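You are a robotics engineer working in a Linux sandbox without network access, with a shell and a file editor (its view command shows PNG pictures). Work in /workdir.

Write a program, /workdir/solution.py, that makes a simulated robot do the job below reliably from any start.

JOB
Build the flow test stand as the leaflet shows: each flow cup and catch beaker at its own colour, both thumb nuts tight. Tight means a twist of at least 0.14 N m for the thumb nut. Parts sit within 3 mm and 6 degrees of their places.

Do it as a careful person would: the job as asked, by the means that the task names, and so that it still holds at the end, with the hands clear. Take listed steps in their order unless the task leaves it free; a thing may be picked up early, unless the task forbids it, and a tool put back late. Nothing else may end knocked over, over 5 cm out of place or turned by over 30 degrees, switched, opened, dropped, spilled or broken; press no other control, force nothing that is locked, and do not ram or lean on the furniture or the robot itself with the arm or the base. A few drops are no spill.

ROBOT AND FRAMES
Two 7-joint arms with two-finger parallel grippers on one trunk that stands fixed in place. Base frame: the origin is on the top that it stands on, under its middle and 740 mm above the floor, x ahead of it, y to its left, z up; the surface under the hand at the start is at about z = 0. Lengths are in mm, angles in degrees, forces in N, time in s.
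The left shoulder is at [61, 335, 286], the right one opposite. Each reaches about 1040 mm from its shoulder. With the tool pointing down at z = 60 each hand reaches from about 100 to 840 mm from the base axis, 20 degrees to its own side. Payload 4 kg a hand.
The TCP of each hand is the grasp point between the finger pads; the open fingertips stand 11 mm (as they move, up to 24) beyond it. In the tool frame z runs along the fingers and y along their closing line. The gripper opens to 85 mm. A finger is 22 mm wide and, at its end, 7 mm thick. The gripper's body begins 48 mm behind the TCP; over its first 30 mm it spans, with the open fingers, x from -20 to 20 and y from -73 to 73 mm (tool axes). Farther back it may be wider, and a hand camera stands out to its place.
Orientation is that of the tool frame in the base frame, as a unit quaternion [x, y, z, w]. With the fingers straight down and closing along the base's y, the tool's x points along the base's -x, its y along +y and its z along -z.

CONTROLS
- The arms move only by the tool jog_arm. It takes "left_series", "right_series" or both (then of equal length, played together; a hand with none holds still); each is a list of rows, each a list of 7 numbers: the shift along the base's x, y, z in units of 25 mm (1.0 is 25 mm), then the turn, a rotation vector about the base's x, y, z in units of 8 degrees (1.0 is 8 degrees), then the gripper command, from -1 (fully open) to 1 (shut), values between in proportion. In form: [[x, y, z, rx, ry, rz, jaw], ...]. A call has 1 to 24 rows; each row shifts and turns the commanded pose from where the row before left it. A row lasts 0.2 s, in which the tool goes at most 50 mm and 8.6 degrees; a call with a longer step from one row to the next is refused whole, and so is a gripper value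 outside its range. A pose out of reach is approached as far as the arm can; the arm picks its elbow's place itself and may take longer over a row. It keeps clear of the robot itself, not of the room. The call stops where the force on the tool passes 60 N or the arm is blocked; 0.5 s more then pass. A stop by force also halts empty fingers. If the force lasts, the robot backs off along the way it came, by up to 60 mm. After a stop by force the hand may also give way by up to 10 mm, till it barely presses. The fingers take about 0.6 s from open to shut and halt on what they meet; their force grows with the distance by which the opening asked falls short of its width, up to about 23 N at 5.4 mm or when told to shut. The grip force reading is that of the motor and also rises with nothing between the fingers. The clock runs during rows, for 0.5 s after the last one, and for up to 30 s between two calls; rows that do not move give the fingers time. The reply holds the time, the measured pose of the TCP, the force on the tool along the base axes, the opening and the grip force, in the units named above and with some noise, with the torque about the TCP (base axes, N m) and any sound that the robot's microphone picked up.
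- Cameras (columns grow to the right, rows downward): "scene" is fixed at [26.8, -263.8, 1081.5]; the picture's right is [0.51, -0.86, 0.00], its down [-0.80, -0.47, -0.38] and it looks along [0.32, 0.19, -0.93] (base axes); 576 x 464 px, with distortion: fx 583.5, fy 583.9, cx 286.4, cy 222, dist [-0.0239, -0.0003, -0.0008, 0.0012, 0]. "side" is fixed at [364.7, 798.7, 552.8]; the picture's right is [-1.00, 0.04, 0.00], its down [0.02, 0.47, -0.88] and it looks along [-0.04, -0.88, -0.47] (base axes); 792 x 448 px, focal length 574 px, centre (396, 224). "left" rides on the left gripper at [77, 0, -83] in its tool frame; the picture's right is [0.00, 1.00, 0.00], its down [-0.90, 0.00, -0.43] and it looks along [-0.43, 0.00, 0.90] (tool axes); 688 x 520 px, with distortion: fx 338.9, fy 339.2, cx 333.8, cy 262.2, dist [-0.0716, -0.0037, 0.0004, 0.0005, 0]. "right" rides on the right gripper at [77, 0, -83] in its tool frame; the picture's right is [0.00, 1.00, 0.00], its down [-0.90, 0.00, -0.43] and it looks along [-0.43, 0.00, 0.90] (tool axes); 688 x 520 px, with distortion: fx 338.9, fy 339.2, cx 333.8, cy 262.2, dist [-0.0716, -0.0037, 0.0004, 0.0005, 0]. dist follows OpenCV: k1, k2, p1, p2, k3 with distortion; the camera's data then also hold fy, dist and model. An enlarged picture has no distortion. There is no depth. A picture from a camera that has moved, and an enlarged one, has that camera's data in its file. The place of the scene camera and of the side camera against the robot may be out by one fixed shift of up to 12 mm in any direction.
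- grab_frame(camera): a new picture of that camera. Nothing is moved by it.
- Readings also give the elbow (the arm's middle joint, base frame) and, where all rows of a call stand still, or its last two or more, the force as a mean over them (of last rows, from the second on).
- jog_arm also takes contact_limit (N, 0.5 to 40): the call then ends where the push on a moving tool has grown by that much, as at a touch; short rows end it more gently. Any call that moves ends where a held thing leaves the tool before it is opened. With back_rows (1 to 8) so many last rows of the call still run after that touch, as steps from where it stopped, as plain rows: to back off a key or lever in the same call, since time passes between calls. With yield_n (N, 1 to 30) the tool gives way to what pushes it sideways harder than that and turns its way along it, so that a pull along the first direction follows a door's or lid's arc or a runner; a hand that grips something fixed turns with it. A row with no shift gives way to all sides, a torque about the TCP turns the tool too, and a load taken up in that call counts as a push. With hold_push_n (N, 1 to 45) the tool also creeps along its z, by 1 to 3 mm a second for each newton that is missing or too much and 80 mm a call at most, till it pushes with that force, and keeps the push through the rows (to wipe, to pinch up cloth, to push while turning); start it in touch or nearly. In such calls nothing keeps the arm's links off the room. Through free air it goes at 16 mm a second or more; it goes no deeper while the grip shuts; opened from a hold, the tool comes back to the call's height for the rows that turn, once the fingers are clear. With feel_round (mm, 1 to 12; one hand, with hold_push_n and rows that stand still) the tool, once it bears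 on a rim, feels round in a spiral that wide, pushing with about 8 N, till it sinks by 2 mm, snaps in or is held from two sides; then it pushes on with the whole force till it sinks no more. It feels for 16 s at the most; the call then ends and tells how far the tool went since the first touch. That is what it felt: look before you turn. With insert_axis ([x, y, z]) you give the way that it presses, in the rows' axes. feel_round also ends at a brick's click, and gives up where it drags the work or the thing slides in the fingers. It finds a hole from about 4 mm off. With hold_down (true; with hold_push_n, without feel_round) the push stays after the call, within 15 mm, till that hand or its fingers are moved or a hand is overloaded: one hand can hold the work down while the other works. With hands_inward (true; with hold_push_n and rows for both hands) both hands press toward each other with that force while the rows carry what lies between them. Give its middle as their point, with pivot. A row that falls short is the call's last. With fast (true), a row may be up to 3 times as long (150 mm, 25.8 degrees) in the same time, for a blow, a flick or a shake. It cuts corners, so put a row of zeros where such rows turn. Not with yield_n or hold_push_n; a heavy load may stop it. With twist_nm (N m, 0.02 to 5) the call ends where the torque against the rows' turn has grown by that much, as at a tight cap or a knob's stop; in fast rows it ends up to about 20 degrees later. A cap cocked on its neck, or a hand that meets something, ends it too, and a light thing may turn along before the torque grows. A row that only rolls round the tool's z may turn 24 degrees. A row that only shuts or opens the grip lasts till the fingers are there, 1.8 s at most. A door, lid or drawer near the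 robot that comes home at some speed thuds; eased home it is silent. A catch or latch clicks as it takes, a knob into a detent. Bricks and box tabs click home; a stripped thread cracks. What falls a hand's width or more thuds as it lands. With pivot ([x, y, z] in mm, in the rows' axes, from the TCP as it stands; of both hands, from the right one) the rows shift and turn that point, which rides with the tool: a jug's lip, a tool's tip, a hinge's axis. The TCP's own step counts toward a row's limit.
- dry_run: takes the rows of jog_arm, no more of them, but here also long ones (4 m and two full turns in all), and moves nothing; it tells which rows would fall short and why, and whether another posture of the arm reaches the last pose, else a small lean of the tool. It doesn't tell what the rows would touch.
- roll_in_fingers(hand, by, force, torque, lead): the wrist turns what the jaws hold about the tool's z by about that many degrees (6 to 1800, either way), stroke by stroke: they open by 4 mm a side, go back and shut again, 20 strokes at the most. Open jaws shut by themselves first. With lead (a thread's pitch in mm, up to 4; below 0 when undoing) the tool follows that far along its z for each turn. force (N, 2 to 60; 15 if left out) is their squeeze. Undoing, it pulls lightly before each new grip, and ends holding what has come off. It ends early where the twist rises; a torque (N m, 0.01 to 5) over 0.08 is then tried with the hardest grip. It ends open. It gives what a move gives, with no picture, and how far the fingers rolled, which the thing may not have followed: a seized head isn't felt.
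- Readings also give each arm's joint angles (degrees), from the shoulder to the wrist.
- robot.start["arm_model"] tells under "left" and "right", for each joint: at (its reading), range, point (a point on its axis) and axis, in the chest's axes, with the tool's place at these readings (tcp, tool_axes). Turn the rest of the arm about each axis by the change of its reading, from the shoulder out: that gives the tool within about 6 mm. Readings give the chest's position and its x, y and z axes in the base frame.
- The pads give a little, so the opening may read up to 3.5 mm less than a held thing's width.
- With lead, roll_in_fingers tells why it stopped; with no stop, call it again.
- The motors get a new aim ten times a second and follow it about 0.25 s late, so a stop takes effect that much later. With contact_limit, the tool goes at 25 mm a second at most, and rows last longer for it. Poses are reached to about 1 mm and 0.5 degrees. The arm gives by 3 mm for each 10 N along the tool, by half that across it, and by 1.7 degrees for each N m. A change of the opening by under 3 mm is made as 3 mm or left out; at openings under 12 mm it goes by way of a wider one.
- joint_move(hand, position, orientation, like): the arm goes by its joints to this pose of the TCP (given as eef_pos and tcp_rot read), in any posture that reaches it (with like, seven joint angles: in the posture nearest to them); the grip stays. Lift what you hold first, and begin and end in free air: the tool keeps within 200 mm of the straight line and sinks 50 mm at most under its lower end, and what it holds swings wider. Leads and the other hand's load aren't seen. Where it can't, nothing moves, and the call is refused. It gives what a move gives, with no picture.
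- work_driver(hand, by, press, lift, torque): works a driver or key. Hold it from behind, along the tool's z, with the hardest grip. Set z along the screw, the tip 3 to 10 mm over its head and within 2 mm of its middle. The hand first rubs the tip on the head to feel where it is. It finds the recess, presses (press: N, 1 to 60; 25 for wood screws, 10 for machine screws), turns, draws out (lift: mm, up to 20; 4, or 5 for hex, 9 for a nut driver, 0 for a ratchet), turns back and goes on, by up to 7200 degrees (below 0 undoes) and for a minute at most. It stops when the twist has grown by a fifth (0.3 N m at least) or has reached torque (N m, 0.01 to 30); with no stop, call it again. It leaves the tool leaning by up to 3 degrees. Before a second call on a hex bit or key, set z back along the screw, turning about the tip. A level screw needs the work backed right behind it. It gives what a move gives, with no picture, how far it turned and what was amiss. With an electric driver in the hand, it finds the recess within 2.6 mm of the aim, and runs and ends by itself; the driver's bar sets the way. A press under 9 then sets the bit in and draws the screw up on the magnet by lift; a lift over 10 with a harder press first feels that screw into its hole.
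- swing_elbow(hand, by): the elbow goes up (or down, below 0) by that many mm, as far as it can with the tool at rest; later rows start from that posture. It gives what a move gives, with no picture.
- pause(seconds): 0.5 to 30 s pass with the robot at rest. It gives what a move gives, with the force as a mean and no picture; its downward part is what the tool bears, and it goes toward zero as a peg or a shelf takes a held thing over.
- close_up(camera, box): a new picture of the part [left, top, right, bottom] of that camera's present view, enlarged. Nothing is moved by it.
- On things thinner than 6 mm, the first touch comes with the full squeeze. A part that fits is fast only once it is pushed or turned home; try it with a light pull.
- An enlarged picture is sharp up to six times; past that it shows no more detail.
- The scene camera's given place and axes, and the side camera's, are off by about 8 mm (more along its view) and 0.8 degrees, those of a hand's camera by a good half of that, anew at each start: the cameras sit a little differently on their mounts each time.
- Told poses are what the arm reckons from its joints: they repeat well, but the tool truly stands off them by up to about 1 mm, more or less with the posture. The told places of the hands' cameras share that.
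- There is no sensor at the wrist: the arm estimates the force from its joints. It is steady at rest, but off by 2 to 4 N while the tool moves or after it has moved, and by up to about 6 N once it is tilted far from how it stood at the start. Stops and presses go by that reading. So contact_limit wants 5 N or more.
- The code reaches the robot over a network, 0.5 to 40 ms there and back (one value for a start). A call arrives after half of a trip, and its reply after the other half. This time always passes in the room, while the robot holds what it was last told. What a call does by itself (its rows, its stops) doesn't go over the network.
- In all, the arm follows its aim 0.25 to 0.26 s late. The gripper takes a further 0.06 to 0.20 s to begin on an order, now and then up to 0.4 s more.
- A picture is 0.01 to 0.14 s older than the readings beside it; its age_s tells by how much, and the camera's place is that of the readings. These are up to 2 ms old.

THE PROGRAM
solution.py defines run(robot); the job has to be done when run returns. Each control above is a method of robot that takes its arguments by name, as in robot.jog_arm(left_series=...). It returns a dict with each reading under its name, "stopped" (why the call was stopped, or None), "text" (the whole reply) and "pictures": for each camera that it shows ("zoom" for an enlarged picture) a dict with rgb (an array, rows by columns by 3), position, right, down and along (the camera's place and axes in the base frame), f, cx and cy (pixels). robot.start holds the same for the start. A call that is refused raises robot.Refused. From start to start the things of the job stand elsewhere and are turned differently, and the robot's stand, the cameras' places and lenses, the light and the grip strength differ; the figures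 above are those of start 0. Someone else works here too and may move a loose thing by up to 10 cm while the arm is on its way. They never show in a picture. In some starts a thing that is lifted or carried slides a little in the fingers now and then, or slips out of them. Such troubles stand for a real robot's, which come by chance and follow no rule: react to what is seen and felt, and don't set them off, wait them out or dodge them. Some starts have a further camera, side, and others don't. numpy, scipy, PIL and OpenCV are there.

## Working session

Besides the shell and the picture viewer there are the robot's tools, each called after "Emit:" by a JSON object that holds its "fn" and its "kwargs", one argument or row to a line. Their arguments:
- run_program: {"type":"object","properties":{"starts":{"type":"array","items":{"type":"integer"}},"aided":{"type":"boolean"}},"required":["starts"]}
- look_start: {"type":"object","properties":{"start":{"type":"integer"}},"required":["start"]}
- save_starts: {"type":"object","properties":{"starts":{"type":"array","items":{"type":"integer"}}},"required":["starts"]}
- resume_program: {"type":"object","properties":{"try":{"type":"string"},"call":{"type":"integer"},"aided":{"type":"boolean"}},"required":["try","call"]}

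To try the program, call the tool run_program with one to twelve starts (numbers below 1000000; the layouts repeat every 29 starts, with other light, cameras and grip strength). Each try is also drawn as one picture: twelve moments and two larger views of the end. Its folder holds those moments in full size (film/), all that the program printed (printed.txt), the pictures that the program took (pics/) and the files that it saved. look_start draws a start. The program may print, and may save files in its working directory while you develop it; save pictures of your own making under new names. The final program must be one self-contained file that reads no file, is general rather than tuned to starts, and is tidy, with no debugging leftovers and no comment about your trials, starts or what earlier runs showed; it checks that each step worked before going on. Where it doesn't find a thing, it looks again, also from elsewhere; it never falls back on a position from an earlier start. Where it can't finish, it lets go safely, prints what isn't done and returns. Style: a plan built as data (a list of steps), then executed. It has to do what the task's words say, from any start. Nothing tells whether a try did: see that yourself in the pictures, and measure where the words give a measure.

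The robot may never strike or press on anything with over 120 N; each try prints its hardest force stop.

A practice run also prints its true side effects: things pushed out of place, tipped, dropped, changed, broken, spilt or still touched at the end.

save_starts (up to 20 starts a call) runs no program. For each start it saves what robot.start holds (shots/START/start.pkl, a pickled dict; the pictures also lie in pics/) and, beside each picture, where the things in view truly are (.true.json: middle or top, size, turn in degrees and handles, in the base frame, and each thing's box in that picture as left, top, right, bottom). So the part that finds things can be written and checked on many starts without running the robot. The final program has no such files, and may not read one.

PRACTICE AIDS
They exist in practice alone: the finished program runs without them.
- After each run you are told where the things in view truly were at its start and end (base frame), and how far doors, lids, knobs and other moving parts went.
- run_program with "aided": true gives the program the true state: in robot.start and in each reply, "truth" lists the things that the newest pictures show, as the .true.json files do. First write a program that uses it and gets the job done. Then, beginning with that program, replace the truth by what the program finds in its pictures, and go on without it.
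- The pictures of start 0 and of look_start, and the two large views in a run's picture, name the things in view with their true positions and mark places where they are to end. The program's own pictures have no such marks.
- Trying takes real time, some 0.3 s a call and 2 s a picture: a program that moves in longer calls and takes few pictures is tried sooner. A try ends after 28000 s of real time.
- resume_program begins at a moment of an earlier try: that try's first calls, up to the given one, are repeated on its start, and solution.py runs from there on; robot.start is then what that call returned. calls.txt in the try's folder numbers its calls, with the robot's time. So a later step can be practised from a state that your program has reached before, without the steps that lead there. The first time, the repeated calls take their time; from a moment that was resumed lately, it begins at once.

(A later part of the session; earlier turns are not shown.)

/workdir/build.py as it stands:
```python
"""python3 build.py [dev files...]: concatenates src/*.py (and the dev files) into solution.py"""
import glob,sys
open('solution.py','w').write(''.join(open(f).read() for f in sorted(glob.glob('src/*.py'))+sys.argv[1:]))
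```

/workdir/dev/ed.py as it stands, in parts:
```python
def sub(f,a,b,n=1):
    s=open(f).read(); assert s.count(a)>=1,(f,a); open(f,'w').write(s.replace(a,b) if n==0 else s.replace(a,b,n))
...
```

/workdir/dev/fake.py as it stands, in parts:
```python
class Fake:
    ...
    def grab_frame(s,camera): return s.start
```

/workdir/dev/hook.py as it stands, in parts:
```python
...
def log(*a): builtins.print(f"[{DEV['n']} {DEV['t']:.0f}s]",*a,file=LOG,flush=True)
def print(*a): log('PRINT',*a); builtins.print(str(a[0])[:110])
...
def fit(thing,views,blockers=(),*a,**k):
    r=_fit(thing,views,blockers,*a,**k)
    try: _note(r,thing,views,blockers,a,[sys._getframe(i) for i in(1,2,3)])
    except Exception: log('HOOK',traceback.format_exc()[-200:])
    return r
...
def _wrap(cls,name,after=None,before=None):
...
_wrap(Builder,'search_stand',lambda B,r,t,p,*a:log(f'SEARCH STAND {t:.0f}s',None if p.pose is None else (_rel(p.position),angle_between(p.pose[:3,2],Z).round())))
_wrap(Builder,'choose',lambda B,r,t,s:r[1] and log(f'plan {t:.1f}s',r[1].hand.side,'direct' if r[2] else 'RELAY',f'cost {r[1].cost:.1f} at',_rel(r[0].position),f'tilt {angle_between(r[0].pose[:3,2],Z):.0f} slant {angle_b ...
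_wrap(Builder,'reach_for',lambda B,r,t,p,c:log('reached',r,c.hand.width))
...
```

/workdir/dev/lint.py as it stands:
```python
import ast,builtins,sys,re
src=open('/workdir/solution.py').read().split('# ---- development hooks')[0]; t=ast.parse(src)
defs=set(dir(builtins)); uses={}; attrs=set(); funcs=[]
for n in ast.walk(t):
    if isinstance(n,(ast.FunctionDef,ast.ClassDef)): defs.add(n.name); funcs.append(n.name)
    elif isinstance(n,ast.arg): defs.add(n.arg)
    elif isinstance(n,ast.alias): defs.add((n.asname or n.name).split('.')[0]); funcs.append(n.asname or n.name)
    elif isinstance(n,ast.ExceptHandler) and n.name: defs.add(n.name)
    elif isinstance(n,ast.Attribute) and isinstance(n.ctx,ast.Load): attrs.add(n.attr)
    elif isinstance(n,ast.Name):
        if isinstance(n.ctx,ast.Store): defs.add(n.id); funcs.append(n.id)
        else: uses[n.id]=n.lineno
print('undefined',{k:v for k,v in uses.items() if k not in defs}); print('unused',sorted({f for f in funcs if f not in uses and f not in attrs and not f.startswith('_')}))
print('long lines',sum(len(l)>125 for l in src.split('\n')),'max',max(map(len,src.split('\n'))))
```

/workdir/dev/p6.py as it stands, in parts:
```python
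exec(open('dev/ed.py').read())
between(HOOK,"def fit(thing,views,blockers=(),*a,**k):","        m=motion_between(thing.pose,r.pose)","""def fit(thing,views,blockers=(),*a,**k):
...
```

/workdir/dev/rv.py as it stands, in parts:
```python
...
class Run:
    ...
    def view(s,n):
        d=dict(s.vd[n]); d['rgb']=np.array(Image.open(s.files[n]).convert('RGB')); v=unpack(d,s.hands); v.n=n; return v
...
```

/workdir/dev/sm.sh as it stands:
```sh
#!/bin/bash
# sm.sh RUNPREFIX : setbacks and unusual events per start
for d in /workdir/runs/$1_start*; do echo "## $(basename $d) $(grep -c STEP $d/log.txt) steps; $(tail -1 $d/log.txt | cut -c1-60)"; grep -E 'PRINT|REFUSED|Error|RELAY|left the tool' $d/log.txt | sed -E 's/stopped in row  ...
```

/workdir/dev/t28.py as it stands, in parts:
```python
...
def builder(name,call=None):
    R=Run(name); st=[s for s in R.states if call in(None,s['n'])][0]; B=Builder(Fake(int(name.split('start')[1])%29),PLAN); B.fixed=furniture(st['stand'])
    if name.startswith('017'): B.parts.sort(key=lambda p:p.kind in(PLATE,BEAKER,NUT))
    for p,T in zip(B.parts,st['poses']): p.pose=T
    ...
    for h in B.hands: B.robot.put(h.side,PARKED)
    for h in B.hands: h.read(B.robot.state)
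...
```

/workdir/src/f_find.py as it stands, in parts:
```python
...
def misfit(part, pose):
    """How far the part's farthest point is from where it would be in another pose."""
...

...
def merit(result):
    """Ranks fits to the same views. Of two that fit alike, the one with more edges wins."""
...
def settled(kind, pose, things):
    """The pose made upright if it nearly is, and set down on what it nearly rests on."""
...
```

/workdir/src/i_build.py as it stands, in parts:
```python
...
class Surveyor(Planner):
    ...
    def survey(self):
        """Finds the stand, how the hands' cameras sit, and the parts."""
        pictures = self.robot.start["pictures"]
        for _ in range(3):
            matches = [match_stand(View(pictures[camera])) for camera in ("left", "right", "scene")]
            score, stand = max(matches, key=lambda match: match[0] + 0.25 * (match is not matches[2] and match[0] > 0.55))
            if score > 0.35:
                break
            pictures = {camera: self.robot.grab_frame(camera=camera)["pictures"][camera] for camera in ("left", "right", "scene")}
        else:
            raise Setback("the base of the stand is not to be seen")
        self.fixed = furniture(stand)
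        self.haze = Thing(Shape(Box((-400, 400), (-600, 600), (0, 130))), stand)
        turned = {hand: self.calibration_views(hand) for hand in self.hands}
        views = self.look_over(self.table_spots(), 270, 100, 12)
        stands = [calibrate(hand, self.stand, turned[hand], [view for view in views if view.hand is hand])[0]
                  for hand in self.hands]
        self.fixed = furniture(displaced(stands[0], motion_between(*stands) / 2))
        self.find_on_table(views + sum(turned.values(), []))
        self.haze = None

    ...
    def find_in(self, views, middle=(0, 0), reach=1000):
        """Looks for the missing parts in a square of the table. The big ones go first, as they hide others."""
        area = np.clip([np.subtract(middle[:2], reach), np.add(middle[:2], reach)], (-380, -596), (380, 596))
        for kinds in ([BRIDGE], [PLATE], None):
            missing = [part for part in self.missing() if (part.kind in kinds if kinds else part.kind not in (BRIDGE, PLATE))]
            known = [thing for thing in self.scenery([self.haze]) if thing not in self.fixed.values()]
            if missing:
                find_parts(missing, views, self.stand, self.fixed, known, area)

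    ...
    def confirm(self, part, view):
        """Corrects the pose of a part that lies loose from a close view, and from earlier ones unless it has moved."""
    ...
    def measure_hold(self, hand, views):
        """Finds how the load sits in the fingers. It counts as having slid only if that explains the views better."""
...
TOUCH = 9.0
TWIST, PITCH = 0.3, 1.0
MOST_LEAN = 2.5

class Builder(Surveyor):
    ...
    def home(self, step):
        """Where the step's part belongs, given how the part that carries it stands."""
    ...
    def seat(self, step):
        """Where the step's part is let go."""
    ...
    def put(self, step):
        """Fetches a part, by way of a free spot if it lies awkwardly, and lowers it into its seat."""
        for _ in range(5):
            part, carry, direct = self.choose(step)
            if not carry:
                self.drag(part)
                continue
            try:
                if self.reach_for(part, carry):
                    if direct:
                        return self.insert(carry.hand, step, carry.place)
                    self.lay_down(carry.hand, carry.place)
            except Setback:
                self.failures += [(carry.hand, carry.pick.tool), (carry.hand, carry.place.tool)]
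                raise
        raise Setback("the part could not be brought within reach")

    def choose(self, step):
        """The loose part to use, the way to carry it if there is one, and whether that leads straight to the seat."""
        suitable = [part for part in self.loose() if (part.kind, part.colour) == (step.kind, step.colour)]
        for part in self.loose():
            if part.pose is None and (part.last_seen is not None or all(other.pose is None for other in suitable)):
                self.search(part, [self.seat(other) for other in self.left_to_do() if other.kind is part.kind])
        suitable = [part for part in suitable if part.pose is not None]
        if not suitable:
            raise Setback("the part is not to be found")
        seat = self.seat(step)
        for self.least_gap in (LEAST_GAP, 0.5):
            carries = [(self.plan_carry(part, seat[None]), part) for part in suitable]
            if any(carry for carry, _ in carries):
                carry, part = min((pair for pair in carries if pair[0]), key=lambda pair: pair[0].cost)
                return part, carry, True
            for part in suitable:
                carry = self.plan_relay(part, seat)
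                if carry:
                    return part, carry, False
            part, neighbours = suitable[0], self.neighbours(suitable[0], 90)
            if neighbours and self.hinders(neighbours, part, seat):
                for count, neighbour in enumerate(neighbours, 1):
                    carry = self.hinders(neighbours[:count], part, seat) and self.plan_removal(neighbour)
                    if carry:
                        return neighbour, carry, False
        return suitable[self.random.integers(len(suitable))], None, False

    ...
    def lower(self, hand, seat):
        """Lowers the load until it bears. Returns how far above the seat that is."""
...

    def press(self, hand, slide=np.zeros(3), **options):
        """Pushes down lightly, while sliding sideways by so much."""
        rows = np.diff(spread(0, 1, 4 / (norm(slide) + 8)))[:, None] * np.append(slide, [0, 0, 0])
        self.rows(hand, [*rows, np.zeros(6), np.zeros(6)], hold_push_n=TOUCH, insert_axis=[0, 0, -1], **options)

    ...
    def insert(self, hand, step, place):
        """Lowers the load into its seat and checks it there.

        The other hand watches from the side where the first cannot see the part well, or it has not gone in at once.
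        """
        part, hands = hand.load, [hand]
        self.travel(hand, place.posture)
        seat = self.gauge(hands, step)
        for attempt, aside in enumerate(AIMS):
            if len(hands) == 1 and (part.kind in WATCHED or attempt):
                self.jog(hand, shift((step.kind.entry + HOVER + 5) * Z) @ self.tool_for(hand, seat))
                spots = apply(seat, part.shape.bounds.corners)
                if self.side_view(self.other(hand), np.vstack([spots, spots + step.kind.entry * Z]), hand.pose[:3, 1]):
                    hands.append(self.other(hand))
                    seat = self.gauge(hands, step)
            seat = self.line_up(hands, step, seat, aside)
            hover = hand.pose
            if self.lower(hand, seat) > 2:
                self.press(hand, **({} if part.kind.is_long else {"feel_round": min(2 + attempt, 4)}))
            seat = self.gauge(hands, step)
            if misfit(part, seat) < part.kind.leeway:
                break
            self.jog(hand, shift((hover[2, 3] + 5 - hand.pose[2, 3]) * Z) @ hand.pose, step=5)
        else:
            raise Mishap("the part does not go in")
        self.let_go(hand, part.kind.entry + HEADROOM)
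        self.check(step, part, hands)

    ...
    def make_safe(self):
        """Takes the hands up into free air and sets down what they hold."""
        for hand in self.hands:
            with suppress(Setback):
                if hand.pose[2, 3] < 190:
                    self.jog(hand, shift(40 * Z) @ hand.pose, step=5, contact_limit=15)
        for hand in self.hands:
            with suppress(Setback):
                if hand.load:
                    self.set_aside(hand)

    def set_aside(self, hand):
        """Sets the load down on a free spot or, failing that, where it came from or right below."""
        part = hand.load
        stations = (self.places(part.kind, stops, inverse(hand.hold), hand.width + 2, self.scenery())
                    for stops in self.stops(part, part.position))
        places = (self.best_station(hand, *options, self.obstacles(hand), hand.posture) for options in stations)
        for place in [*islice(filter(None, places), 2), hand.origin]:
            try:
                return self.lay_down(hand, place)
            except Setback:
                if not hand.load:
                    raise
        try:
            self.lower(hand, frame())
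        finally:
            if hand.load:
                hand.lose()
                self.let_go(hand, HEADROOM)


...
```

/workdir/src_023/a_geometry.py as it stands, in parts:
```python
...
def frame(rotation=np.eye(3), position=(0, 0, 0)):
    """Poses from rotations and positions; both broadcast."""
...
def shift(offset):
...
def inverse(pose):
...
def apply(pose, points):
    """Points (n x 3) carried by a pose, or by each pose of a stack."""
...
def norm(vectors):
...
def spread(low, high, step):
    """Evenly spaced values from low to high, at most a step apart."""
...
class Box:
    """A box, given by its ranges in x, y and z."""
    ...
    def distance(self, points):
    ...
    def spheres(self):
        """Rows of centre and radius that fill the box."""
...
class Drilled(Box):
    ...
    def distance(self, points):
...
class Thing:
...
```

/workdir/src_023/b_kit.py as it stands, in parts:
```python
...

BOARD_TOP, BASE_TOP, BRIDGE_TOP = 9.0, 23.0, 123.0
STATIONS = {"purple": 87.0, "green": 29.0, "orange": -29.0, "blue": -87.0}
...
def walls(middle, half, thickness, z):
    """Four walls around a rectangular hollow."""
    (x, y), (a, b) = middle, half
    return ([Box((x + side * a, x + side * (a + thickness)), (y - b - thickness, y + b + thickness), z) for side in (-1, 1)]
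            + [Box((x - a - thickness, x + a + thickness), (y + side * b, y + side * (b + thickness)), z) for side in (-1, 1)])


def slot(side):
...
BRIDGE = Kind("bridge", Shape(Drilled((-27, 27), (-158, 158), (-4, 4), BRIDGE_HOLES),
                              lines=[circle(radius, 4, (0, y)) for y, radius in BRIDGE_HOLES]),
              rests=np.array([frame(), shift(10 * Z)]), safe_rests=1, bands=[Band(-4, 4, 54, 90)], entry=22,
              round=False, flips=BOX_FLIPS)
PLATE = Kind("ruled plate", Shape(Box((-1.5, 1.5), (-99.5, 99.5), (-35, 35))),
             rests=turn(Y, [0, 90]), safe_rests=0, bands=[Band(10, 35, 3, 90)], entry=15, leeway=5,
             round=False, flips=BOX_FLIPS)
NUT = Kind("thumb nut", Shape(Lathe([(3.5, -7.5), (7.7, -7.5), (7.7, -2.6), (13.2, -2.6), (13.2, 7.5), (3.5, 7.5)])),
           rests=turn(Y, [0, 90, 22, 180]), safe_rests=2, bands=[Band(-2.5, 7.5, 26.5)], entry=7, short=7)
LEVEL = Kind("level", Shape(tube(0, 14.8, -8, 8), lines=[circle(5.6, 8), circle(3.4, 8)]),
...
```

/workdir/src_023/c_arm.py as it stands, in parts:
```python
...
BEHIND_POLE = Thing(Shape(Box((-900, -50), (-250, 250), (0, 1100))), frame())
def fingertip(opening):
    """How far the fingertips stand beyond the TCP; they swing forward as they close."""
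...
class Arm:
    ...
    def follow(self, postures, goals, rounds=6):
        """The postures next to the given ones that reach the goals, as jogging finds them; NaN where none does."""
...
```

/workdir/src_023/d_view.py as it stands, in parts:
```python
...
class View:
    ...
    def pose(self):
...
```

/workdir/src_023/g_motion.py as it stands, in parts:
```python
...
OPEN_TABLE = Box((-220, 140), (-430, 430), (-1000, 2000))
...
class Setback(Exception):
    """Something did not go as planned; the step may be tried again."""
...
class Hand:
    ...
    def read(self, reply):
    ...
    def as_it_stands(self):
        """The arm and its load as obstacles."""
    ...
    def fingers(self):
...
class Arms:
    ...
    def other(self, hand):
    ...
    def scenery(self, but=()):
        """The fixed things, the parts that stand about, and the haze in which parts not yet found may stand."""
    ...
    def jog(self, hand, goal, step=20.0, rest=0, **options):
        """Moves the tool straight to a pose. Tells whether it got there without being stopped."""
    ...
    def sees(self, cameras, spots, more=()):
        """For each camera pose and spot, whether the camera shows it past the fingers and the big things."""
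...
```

```bash
cd /workdir && bash dev/sm.sh 023 150 6; grep found runs/023_start128/log.txt | tr '|' '\n' | grep -E 'leg|brid'; tail -5 runs/023_start128/log.txt | cut -c1-200; python3 - <<'E'
import numpy as np,re
for l in open('runs/023_start128/moves.txt'):
    m=re.match(r'(\d+) (\S+) (\S+) (\S+) \[(.*?)\]',l); p=np.array(eval('['+m.group(5)+']'))
    if np.linalg.norm(p[:2]-[339,-440])<150 and p[2]<200: print(l[:110].strip())
E
```

```text
## 023_start118 15 steps; 
[194 388s] joint_move STOP stopped (left hand): the held thing left the tool [-2.0, -1.1, 2.3] [ -5.7 -125.6 118.2]
[194 388s] blue beaker into its ring: the catch beaker slipped out of the fingers
[253 517s] joint_move STOP stopped (right hand): the held thing left the tool [-0.2, 0.1, -0.6] [ 121.3 -301.9 184.3]
[253 517s] left leg into its socket: the leg slipped out of the fingers
[410 983s] jog_arm STOP the held thing left the tool [-1.8, 0.1, 0.5] [-104.3 -345.5 77.5]
[410 983s] right thumb nut onto its stud: the thumb nut slipped out of the fingers
## 023_start124 2 steps; 
KeyError: "local variable ''start'' is not defined"
## 023_start126 3 steps; 
KeyError: "local variable ''start'' is not defined"
## 023_start128 5 steps; 
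[70 158s] plan 6.2s right RELAY cost 2.1 at [ 40.8 -361.1 66. ] tilt 0 to [ 40. -500. 96.2]
KeyError: "local variable ''start'' is not defined"
## 023_start130 3 steps; 
KeyError: "local variable ''start'' is not defined"
## 023_start131 18 steps; 
[479 1198s] jog_arm STOP the held thing left the tool [-0.4, -0.7, -4.1] [-185.4 267.9 174.6]
[479 1198s] plunger into the purple cup: the plunger slipped out of the fingers
KeyError: "local variable ''start'' is not defined"
## 023_start133 22 steps; 
[200 399s] blue beaker into its ring: the fingers did not close on the catch beaker
KeyError: "local variable ''start'' is not defined"
## 023_start138 12 steps; 
[378 834s] joint_move STOP stopped (right hand): the held thing left the tool [-0.3, 2.0, -0.1] [ 13.1 -254.8 167.8]
[378 834s] right thumb nut onto its stud: the thumb nut slipped out of the fingers
[395 871s] plan 15.8s right RELAY cost 11.6 at [ -16.1 -299.9 16.6] tilt 180 to [ -24.7 -240. 35.7]
KeyError: "local variable ''start'' is not defined"
 gr leg [185, -278, 66] t0 
 gr leg [41, -361, 66] t0 
 gr brid [145, 0, 23] t0 
  File "solution.py", line 2311, in fit
    if who=='fitted' and sys._getframe(2).f_code.co_name!='measure_hold' and (sys._getframe(2).f_code.co_name!='<genexpr>' or len(sys._getframe(3).f_locals.get('starts',()))>3 or sys._getframe(2).f_lo
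                                                                                                                                                                                   ~~~~~~~~~~~~~~~~~~~~~
KeyError: "local variable ''start'' is not defined"

72 193.6 joint_move right [339.6, -400.6, 181.9] 85.3 [-15.6, 7.7, -1.3, 124.6, 0.2, 47.8, 2.5]
73 195.7 jog_arm right [338.9, -400.7, 181.8] 29.9 [-15.7, 7.6, -1.3, 124.7, 0.2, 47.7, 2.6]
75 197.2 jog_arm right [338.3, -401.0, 162.6] 29.9 [-15.7, 9.8, -1.2, 126.8, 0.2, 43.4, 2.6]
76 200.2 jog_arm right [338.7, -401.1, 105.0] 29.9 [-15.4, 18.0, -0.9, 131.8, 0.5, 30.3, 2.4]
77 201.1 jog_arm right [338.5, -401.0, 104.7] 16.0 [-14.6, 17.9, -0.5, 132.0, 1.2, 29.9, 1.4]
78 204.4 jog_arm right [338.8, -401.0, 175.9] 16.0 [-14.7, 8.1, -0.7, 125.6, 0.7, 46.1, 1.9]
80 207.3 joint_move right [337.9, -540.4, 156.3] 16.0 [-37.2, 17.3, 0.2, 117.6, -0.2, 44.9, -7.5]
81 208.3 jog_arm right [338.0, -540.0, 156.6] 16.0 [-37.1, 17.2, 0.2, 117.6, -0.2, 45.0, -7.5]
83 209.5 jog_arm right [338.4, -540.2, 105.1] 16.0 [-36.5, 23.5, 0.7, 121.3, 0.2, 35.3, -8.0]
84 211.2 jog_arm right [338.6, -541.2, 95.8] 16.0 [-36.5, 24.8, 0.7, 121.8, 0.1, 33.4, -7.9]
85 212.6 jog_arm right [338.6, -541.2, 95.8] 25.5 [-36.5, 24.8, 0.7, 121.8, 0.1, 33.4, -7.9]
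86 214.5 jog_arm right [338.2, -540.7, 159.5] 25.5 [-36.2, 17.0, 1.0, 117.1, 0.1, 45.8, -7.8]
87 215.8 jog_arm right [338.6, -540.6, 159.2] 55.8 [-35.9, 17.4, 1.1, 116.6, 0.3, 46.5, -8.5]
89 224.1 joint_move right [323.2, -430.5, 138.2] 55.8 [-17.1, 12.2, 4.9, 130.3, -1.9, 37.5, -156.6]
90 226.1 jog_arm right [323.2, -430.5, 138.1] 25.5 [-17.1, 12.2, 4.9, 130.3, -1.9, 37.5, -156.6]
92 228.1 jog_arm right [322.8, -429.7, 118.3] 25.5 [-19.4, 15.1, 2.1, 132.0, -1.2, 32.8, -157.5]
93 230.0 jog_arm right [323.8, -430.0, 84.4] 25.5 [-18.9, 20.9, 2.5, 134.1, -1.6, 25.3, -157.4]
94 231.1 jog_arm right [323.7, -430.0, 84.5] 2.7 [-18.9, 20.9, 2.5, 134.1, -1.6, 25.3, -157.3]
95 234.7 jog_arm right [323.5, -430.1, 154.9] 2.7 [-17.4, 10.1, 4.0, 128.4, -0.8, 41.7, -158.1]
123 274.8 joint_move left [347.5, -290.5, 108.5] 85.3 [65.1, 63.0, 0.2, 37.8, -0.2, 79.2, 13.5]
124 276.5 jog_arm left [347.6, -290.5, 108.5] 61.2 [65.1, 63.0, 0.2, 37.8, -0.2, 79.2, 13.6]
129 281.5 jog_arm left [346.6, -290.4, 89.0] 61.2 [65.1, 63.8, 0.2, 39.7, -0.1, 76.5, 13.5]
```

```bash
cd /workdir && cat dev/ed.py | head -20 && cat > dev/p7.py <<'E'
exec(open('dev/ed.py').read())
sub(B,'entry=7, short=7)','entry=7, short=7, leeway=6)')
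sub(B,'BOARD_TOP, BASE_TOP, BRIDGE_TOP = 9.0, 23.0, 123.0','BOARD_TOP, BASE_TOP = 9.0, 23.0')
sub(I,'''            self.jog(hand, shift((hover[2, 3] + 5 - hand.pose[2, 3]) * Z) @ hand.pose, step=5)
        else:''','''            if not self.lift(hand, hover[2, 3] + 5 - hand.pose[2, 3]):
                self.lower(hand, seat)
                break
        else:''')
sub(I,'''    def press(self, hand''','''    def lift(self, hand, rise):
        """Raises the hand. Tells False if it, or its load, is caught on something."""
        return self.jog(hand, shift(rise * Z) @ hand.pose, step=5, contact_limit=15)

    def press(self, hand''')
sub(I,'''        """Takes the hands up into free air and sets down what they hold."""
        for hand in self.hands:
            with suppress(Setback):
                if hand.pose[2, 3] < 190:
                    self.jog(hand, shift(40 * Z) @ hand.pose, step=5, contact_limit=15)
''','''        """Takes the hands up into free air and sets down what they hold. What is caught is left where it is."""
        for hand in self.hands:
            with suppress(Setback):
                if hand.pose[2, 3] < 190 and not self.lift(hand, 40) and hand.load:
                    self.abandon(hand)
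''')
sub(I,'''                    raise
        try:
            self.lower(hand, frame())
''','''                    raise
        self.abandon(hand)

    def abandon(self, hand):
        """Lowers the load until it bears on what is below, and lets it go there."""
        try:
            self.lower(hand, frame())
''')
E
python3 dev/p7.py && grep -n RESTING src/*.py; python3 build.py && python3 dev/lint.py; cat dev/t28.py; cat dev/t46.py | head -20
```

```text
def sub(f,a,b,n=1):
    s=open(f).read(); assert s.count(a)>=1,(f,a); open(f,'w').write(s.replace(a,b) if n==0 else s.replace(a,b,n))
def between(f,a,b,new):
    s=open(f).read(); i=s.index(a); j=s.index(b,i) if b else len(s); open(f,'w').write(s[:i]+new+s[j:])
A,B,C,D,E,F,G,H,I=sorted(__import__('glob').glob('/workdir/src/[a-i]_*.py')); HOOK='/workdir/dev/hook.py'
src/e_fit.py:9:RESTING = (20, 20, 1.5, 2, 2, 20)
undefined {}
unused ['RESTING', 'run', 'total']
long lines 16 max 139
exec(open('dev/rv.py').read()); exec(open('dev/fake.py').read())
def builder(name,call=None):
    R=Run(name); st=[s for s in R.states if call in(None,s['n'])][0]; B=Builder(Fake(int(name.split('start')[1])%29),PLAN); B.fixed=furniture(st['stand'])
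    if name.startswith('017'): B.parts.sort(key=lambda p:p.kind in(PLATE,BEAKER,NUT))
    for p,T in zip(B.parts,st['poses']): p.pose=T
    B.built={k:B.parts[i] for k,i in st['built'].items()}; B.done={s for s in PLAN if s.text in st['done']}
    for h in B.hands: B.robot.put(h.side,PARKED)
    for h in B.hands: h.read(B.robot.state)
    return B,[s for s in PLAN if s.text==st['step']][0],R
def rel(B,p): return apply(inverse(B.stand),np.array([p]))[0].round()
def tname(B,t): return ([k for k,v in B.fixed.items() if v is t] or [getattr(getattr(t,'kind',0),'name','pole' if t is POLE else 'arm/col')])[0]
# offline search_stand with recorded views
exec(open('dev/t28.py').read())
def go(run,call,ns,kind,colour):
    B,step,R=builder(run,call); part=[p for p in B.parts if p.kind is kind and p.colour==colour and p.pose is None][0]
    vs=[R.view(n) for n in ns]; B.look_over=lambda *a:vs; t0=time.time()
    B.search_stand(part,[B.seat(o) for o in B.left_to_do() if o.kind is kind])
    print(run,None if part.pose is None else (rel(B,part.position),angle_between(part.pose[:3,2],Z)),time.time()-t0)
    if part.pose is not None:
        ims.extend(crop(v,[part],part.position,60,220) for v in part.views[:3])
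        B.parts=[p for p in B.parts if p is part or p.kind is not kind or p in B.built.values()]; t0=time.time(); p,c,d=B.choose(step); print(d,c and (c.hand.side,c.cost,c.grip.width,angle_between(c.pick.tool[:3,2],-Z),c.pick.way),time.time()-t0)
ims=[]
R=Run('022_start74'); print([(s['n'],s['step']) for s in R.states if 700<s['n']<900]); print([f['views'] for f in R.finds][3:8])
go('022_start78',661,[665,668,671,675,678,681],PLUNGER,'grey')
n=[s['n'] for s in R.states if s['n']>742][0]
go('022_start74',n,[x for x in sorted(R.vd) if x>n][:6],CUP,'orange')
sheet(ims,6)
```

```bash
cd /workdir && cat > dev/p8.py <<'E'
exec(open('dev/ed.py').read())
sub(E,'RESTING = (20, 20, 1.5, 2, 2, 20)\n','')
sub(I,'''            part, carry, direct = self.choose(step)
            if not carry:''','''            suitable = self.suitable_parts(step)
            for part in suitable:
                if part.kind is NUT and misfit(part, self.home(step)) < ON_STUD:
                    self.built[step.place] = part
                    return
            part, carry, direct = self.choose(step, suitable)
            if not carry:''')
sub(I,'''        """Fetches a part, by way of a free spot if it lies awkwardly, and lowers it into its seat."""''',
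'''        """Fetches a part, by way of a free spot if it lies awkwardly, and lowers it into its seat.

        A nut that is already on its stud may have caught the thread, so it is not pulled off again.
        """''')
sub(I,'''    def choose(self, step):
        """The loose part to use, the way to carry it if there is one, and whether that leads straight to the seat."""
''','''    def suitable_parts(self, step):
        """The loose parts that would do for a step. Lost parts are searched for first."""
''')
sub(I,'''            raise Setback("the part is not to be found")
''','''            raise Setback("the part is not to be found")
        return suitable

    def choose(self, step, suitable):
        """The loose part to move, the way to carry it if there is one, and whether that leads straight to the seat."""
''')
sub(I,'TWIST, PITCH = 0.3, 1.0\n','TWIST, PITCH, ON_STUD = 0.3, 1.0, 11.0\n')
sub(HOOK,"_wrap(Builder,'choose',lambda B,r,t,s:","_wrap(Builder,'choose',lambda B,r,t,s,_:")
E
python3 dev/p8.py; sed -n 1,14p src/e_fit.py; python3 build.py; awk 'length>125{print FILENAME":"FNR": "$0}' src/*.py; cat dev/rv.py | head -30
```

```text
# ---------------------------------------------------------------------------------------------
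# Fitting a model's edges to pictures
# ---------------------------------------------------------------------------------------------

Fit = namedtuple("Fit", "pose support edges information")
FREE = (30, 30, 30, 20, 20, 20)


def in_sight(eyes, points, things, margin=0.8, skip=3.0):
    """Whether the line from each point to its eye is free of the things, beyond its first few mm."""
    directions, lengths = unit(eyes - points), np.minimum(norm(eyes - points) - 15, 240)
    gone, free = np.full(len(points), skip), np.ones(len(points), bool)
src/b_kit.py:23:             + [Box((x - a - thickness, x + a + thickness), (y + side * b, y + side * (b + thickness)), z) for side in (-1, 1)])
src/b_kit.py:36: BLACK_SEATS = [*(wall for y in (LEFT, RIGHT) for wall in walls((0, y), (20.45, 8.35), 3.9, (BASE_TOP, 38))), *slot(1), *slot(-1),
src/f_find.py:130:     return [voxels[np.random.default_rng(0).permutation(len(voxels))[:count]] for voxels, count in ((filled, 130), (empty, 50))]
src/f_find.py:141:     pose = max((pose @ flip for flip in (frame(), *kind.flips)), key=lambda pose: np.sum((pose * like)[:3, 2 * kind.round:3]))
src/g_motion.py:140:         """Postures that a way between two others might lead through: above the ends, near the tool's straight line, and any."""
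src/g_motion.py:144:         line = tools[0, :3, 3] + shares * (tools[1] - tools[0])[:3, 3] + self.random.uniform((-70, -70, 0), (70, 70, 150), (150, 3))
src/g_motion.py:282:         tools, things, spheres = cameras @ inverse(hand.told_camera), self.scenery() + other.as_it_stands() + [BEHIND_POLE], hand.spheres()
src/g_motion.py:290:         seen = 0.7 * self.sees(cameras[usable], spots, held[:1]).mean(1) + 0.3 * self.sees(cameras[usable], marks, held).mean(1)
src/h_plan.py:22:         heights = spread(band.low - 5, band.high + 5, max(2.5, len(axis) / 14)) if lean % 180 else spread(band.low, band.high, 2)
src/h_plan.py:148:         tips = np.array([grid([-11, 11], [-grip.width / 2 - 7, grip.width / 2 + 7], [fingertip(grip.width)]) for grip in options])
src/h_plan.py:184:         merit = 4 * room - detour / 2 - np.maximum(200 - spots[:, 0], 0) - OPEN_TABLE.distance(apply(inverse(self.stand), spots)).clip(0)
src/i_build.py:22:             pictures = {camera: self.robot.grab_frame(camera=camera)["pictures"][camera] for camera in ("left", "right", "scene")}
src/i_build.py:66:             missing = [part for part in self.missing() if (part.kind in kinds if kinds else part.kind not in (BRIDGE, PLATE))]
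src/i_build.py:114:             return fit(Thing(kind.shape, settled(kind, pose, things)), [view], things, (3, 3, 0.1, 0.2, 0.2, 0.5), (2, 1.3, 0.8))
src/i_build.py:375:         start, hand.origin = hand.pose, pick._replace(tool=hand.pose, posture=hand.arm.follow(hand.posture, shift(pick.way[-1]) @ tool, 8))
src/i_build.py:616:     *(Step(f"{colour} cup into the bridge", Builder.put, CUP, colour, (0, y, 121), BRIDGE) for colour, y in STATIONS.items()),
# helpers to reload a run's views and fits
exec(open('/workdir/dev/lib.py').read())
def loadall(f):
    out=[]
    with open(f,'rb') as fh:
        while True:
            try: out.append(pickle.load(fh))
            except EOFError: return out
class Run:
    def __init__(s,name):
        s.dir='/workdir/runs/'+name; s.vd={d['n']:d for d in loadall(s.dir+'/views.pkl')}; s.states=loadall(s.dir+'/states.pkl')
        s.fits=loadall(s.dir+'/fits.pkl') if os.path.exists(s.dir+'/fits.pkl') else []
        s.finds=loadall(s.dir+'/finds.pkl') if os.path.exists(s.dir+'/finds.pkl') else []
        s.hands={h:H(h) for h in('right','left')}; st=(s.states or s.finds)[0]; s.stand=st['stand']
        for h,m in zip(s.hands.values(),st['mounts']): h.mount=m
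        s.files=dict(zip(sorted(s.vd),sorted([f for f in glob.glob(s.dir+'/pics/*.png') if not os.path.basename(f).startswith('000_')],key=lambda f:int(os.path.basename(f).split('_')[0]))[-len(s.vd):]))
    def view(s,n):
        d=dict(s.vd[n]); d['rgb']=np.array(Image.open(s.files[n]).convert('RGB')); v=unpack(d,s.hands); v.n=n; return v
SH={k.name:k.shape for k in(BEAKER,CUP,PLUNGER,LEG,BRIDGE,PLATE,NUT,LEVEL,TIMER)}; SH['base']=BASE
KD={k.name:k for k in(BEAKER,CUP,PLUNGER,LEG,BRIDGE,PLATE,NUT,LEVEL,TIMER)}
```

```bash
cd /workdir && cat > dev/p9.py <<'EE'
exec(open('dev/ed.py').read())
sub(B,'''    (x, y), (a, b) = middle, half
    return ([Box((x + side * a, x + side * (a + thickness)), (y - b - thickness, y + b + thickness), z) for side in (-1, 1)]
            + [Box((x - a - thickness, x + a + thickness), (y + side * b, y + side * (b + thickness)), z) for side in (-1, 1)])
''','''    (x, y), (a, b), (c, d) = middle, half, np.add(half, thickness)
    return ([Box((x + side * a, x + side * c), (y - d, y + d), z) for side in (-1, 1)]
            + [Box((x - c, x + c), (y + side * b, y + side * d), z) for side in (-1, 1)])
''')
sub(B,'''(BASE_TOP, 38))), *slot(1), *slot(-1),
               *(ring''','''(BASE_TOP, 38))),
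               *slot(1), *slot(-1), *(ring''')
sub(F,'''    return [voxels[np.random.default_rng(0).permutation(len(voxels))[:count]] for voxels, count in ((filled, 130), (empty, 50))]''',
'''    return [voxels[np.random.default_rng(0).permutation(len(voxels))[:count]]
            for voxels, count in ((filled, 130), (empty, 50))]''')
sub(F,'''    pose = max((pose @ flip for flip in (frame(), *kind.flips)), key=lambda pose: np.sum((pose * like)[:3, 2 * kind.round:3]))''',
'''    flipped = [pose @ flip for flip in (frame(), *kind.flips)]
    pose = max(flipped, key=lambda pose: np.sum((pose * like)[:3, 2 * kind.round:3]))''')
sub(G,'''"""Postures that a way between two others might lead through: above the ends, near the tool's straight line, and any."""''',
'''"""Postures that a way between two others might lead through: above the ends, near the straight line, and any."""''')
sub(G,'''        line = tools[0, :3, 3] + shares * (tools[1] - tools[0])[:3, 3] + self.random.uniform((-70, -70, 0), (70, 70, 150), (150, 3))
''','''        line = tools[0, :3, 3] + shares * (tools[1] - tools[0])[:3, 3]
        line += self.random.uniform((-70, -70, 0), (70, 70, 150), (150, 3))
''')
sub(G,'''        tools, things, spheres = cameras @ inverse(hand.told_camera), self.scenery() + other.as_it_stands() + [BEHIND_POLE], hand.spheres()
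''','''        tools, spheres = cameras @ inverse(hand.told_camera), hand.spheres()
        things = self.scenery() + other.as_it_stands() + [BEHIND_POLE]
''')
sub(G,'''        seen = 0.7 * self.sees(cameras[usable], spots, held[:1]).mean(1) + 0.3 * self.sees(cameras[usable], marks, held).mean(1)
''','''        seen = 0.7 * self.sees(cameras[usable], spots, held[:1]).mean(1)
        seen += 0.3 * self.sees(cameras[usable], marks, held).mean(1)
''')
sub(H,'''        heights = spread(band.low - 5, band.high + 5, max(2.5, len(axis) / 14)) if lean % 180 else spread(band.low, band.high, 2)
        for z, depth in product(heights, (-3, -1, 1, 3, 5, 8, 12) if lean % 180 else (2,)):
''','''        if lean % 180:
            heights, depths = spread(band.low - 5, band.high + 5, max(2.5, len(axis) / 14)), (-3, -1, 1, 3, 5, 8, 12)
        else:
            heights, depths = spread(band.low, band.high, 2), [2]
        for z, depth in product(heights, depths):
''')
sub(H,'''[fingertip(grip.width)]) for grip in options])''','''[fingertip(grip.width)])
                         for grip in options])''')
sub(H,'''        merit = 4 * room - detour / 2 - np.maximum(200 - spots[:, 0], 0) - OPEN_TABLE.distance(apply(inverse(self.stand), spots)).clip(0)
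        merit[(room < 15) | (norm((spots - part.position)[:, :2]) < 60)] = -np.inf
        for _ in range(6):
            if np.isfinite(merit).any():
                spot = spots[merit.argmax()]
                merit[norm(spots - spot) < 110] = -np.inf
''','''        outlying = np.maximum(200 - spots[:, 0], 0) + OPEN_TABLE.distance(apply(inverse(self.stand), spots)).clip(0)
        worth = 4 * room - detour / 2 - outlying
        worth[(room < 15) | (norm((spots - part.position)[:, :2]) < 60)] = -np.inf
        for _ in range(6):
            if np.isfinite(worth).any():
                spot = spots[worth.argmax()]
                worth[norm(spots - spot) < 110] = -np.inf
''')
sub(I,'''            pictures = {camera: self.robot.grab_frame(camera=camera)["pictures"][camera] for camera in ("left", "right", "scene")}''',
'''            pictures = {camera: self.robot.grab_frame(camera=camera)["pictures"][camera] for camera in cameras}''')
sub(I,'''        pictures = self.robot.start["pictures"]
''','''        pictures, cameras = self.robot.start["pictures"], ("left", "right", "scene")
''')
sub(I,'''for camera in ("left", "right", "scene")]''','''for camera in cameras]''')
sub(I,'''        for kinds in ([BRIDGE], [PLATE], None):
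            missing = [part for part in self.missing() if (part.kind in kinds if kinds else part.kind not in (BRIDGE, PLATE))]
''','''        for kinds in ({BRIDGE}, {PLATE}, {part.kind for part in self.parts} - {BRIDGE, PLATE}):
            missing = [part for part in self.missing() if part.kind in kinds]
''')
sub(I,'''            return fit(Thing(kind.shape, settled(kind, pose, things)), [view], things, (3, 3, 0.1, 0.2, 0.2, 0.5), (2, 1.3, 0.8))
''','''            resting = Thing(kind.shape, settled(kind, pose, things))
            return fit(resting, [view], things, (3, 3, 0.1, 0.2, 0.2, 0.5), (2, 1.3, 0.8))
''')
sub(I,'''        start, hand.origin = hand.pose, pick._replace(tool=hand.pose, posture=hand.arm.follow(hand.posture, shift(pick.way[-1]) @ tool, 8))
''','''        start = hand.pose
        hand.origin = pick._replace(tool=start, posture=hand.arm.follow(hand.posture, shift(pick.way[-1]) @ tool, 8))
''')
sub(I,'''(0, y, 121), BRIDGE) for colour, y in STATIONS.items()),''','''(0, y, 121), BRIDGE)
      for colour, y in STATIONS.items()),''')
EE
python3 dev/p9.py; python3 build.py; python3 dev/lint.py; grep -n 'total' src/*.py | head -3; python3 build.py dev/hook.py
cat > dev/t47.py <<'EE'
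# hook smoke test: run the dev build's confirm / measure_hold on recorded views
exec(open('dev/t28.py').read())
B,step,R=builder('023_start133',[s['n'] for s in Run('023_start133').states][3])
os.makedirs('/tmp/hk',exist_ok=True); os.chdir('/tmp/hk')
exec(open('/workdir/dev/hook.py').read())
DEV['B']=B
f=[f for f in R.fits if f['who']=='confirm' and f['n'][0]>[s['n'] for s in R.states][3]][0]
v=R.view(f['n'][0]); v.devn=v.n; part=min((p for p in B.parts if p.pose is not None),key=lambda p:norm(p.position-f['pose'][:3,3]))
B.confirm(part,v); part.pose=shift((9,6,0))@part.pose; part.views=(); B.confirm(part,v)
f=[f for f in R.fits if f['who']=='slid' and f['n'][0]>[s['n'] for s in R.states][3]][0]
v=R.view(f['n'][0]); v.devn=v.n; h=[h for h in B.hands if h.side==v.hand.side][0]; h.pose=v.fingers.pose; h.load=part; h.hold=inverse(h.pose)@f['pose']; h.width=39
B.measure_hold(h,[v]); h.load=None
p,c,d=B.choose(step,B.suitable_parts(step))
builtins.print(open('/tmp/hk/log.txt').read())
EE
python3 dev/t47.py
```

```text
undefined {}
unused ['run', 'total']
long lines 0 max 125
src/f_find.py:56:        totals = np.zeros((len(heights), *self.size, len(self.colours) + 2), np.uint16)
src/f_find.py:67:            for total, height in zip(totals, heights):
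src/f_find.py:69:                total += cv2.remap(image, pixels.astype(np.float32), None, cv2.INTER_NEAREST)
[0 0s]     confirm beaker 1v sup 0.79 n 200 [ 0.  -0.  -0.  -0.  -0.1  0. ]
[0 0s]     confirm beaker 1v sup 0.19 n 200 [-0.1 -0.1 -0.  -0.   0.   0. ]
[0 0s]     confirm beaker 1v sup 0.19 n 200 [-0.1 -0.1 -0.  -0.   0.   0. ]
[0 0s]     confirm beaker 1v sup 0.79 n 200 [ 0.2 -0.2 -0.  -0.1 -0.1  0. ]
[0 0s]     confirm beaker 1v sup 0.74 n 84 [-0.1 -0.2  0.  -0.  -0.  -0. ]
[0 0s]     confirm beaker 1v sup 0.77 n 84 [ 0.1 -0.5 -0.  -0.  -0.   0. ]
[0 0s]     firm beaker 1v sup 0.80 n 137 [ 0.1  0.3  0.  -0.  -0.   0. ]
[0 0s]     slid beaker 1v sup 0.80 n 135 [ 0.4  0.2 -0.1  0.  -0.   0. ]
[0 0s] plan 1.2s left direct cost 2.0 at [  0.1 -29.3  93.6] tilt 0 slant 0/0 w 39.5 open 61.5 way 1 to [  0. -29.  68.]
```

```bash
cd /workdir && python3 build.py dev/hook.py && cp -r src src_024
```

```text
(no output)
```

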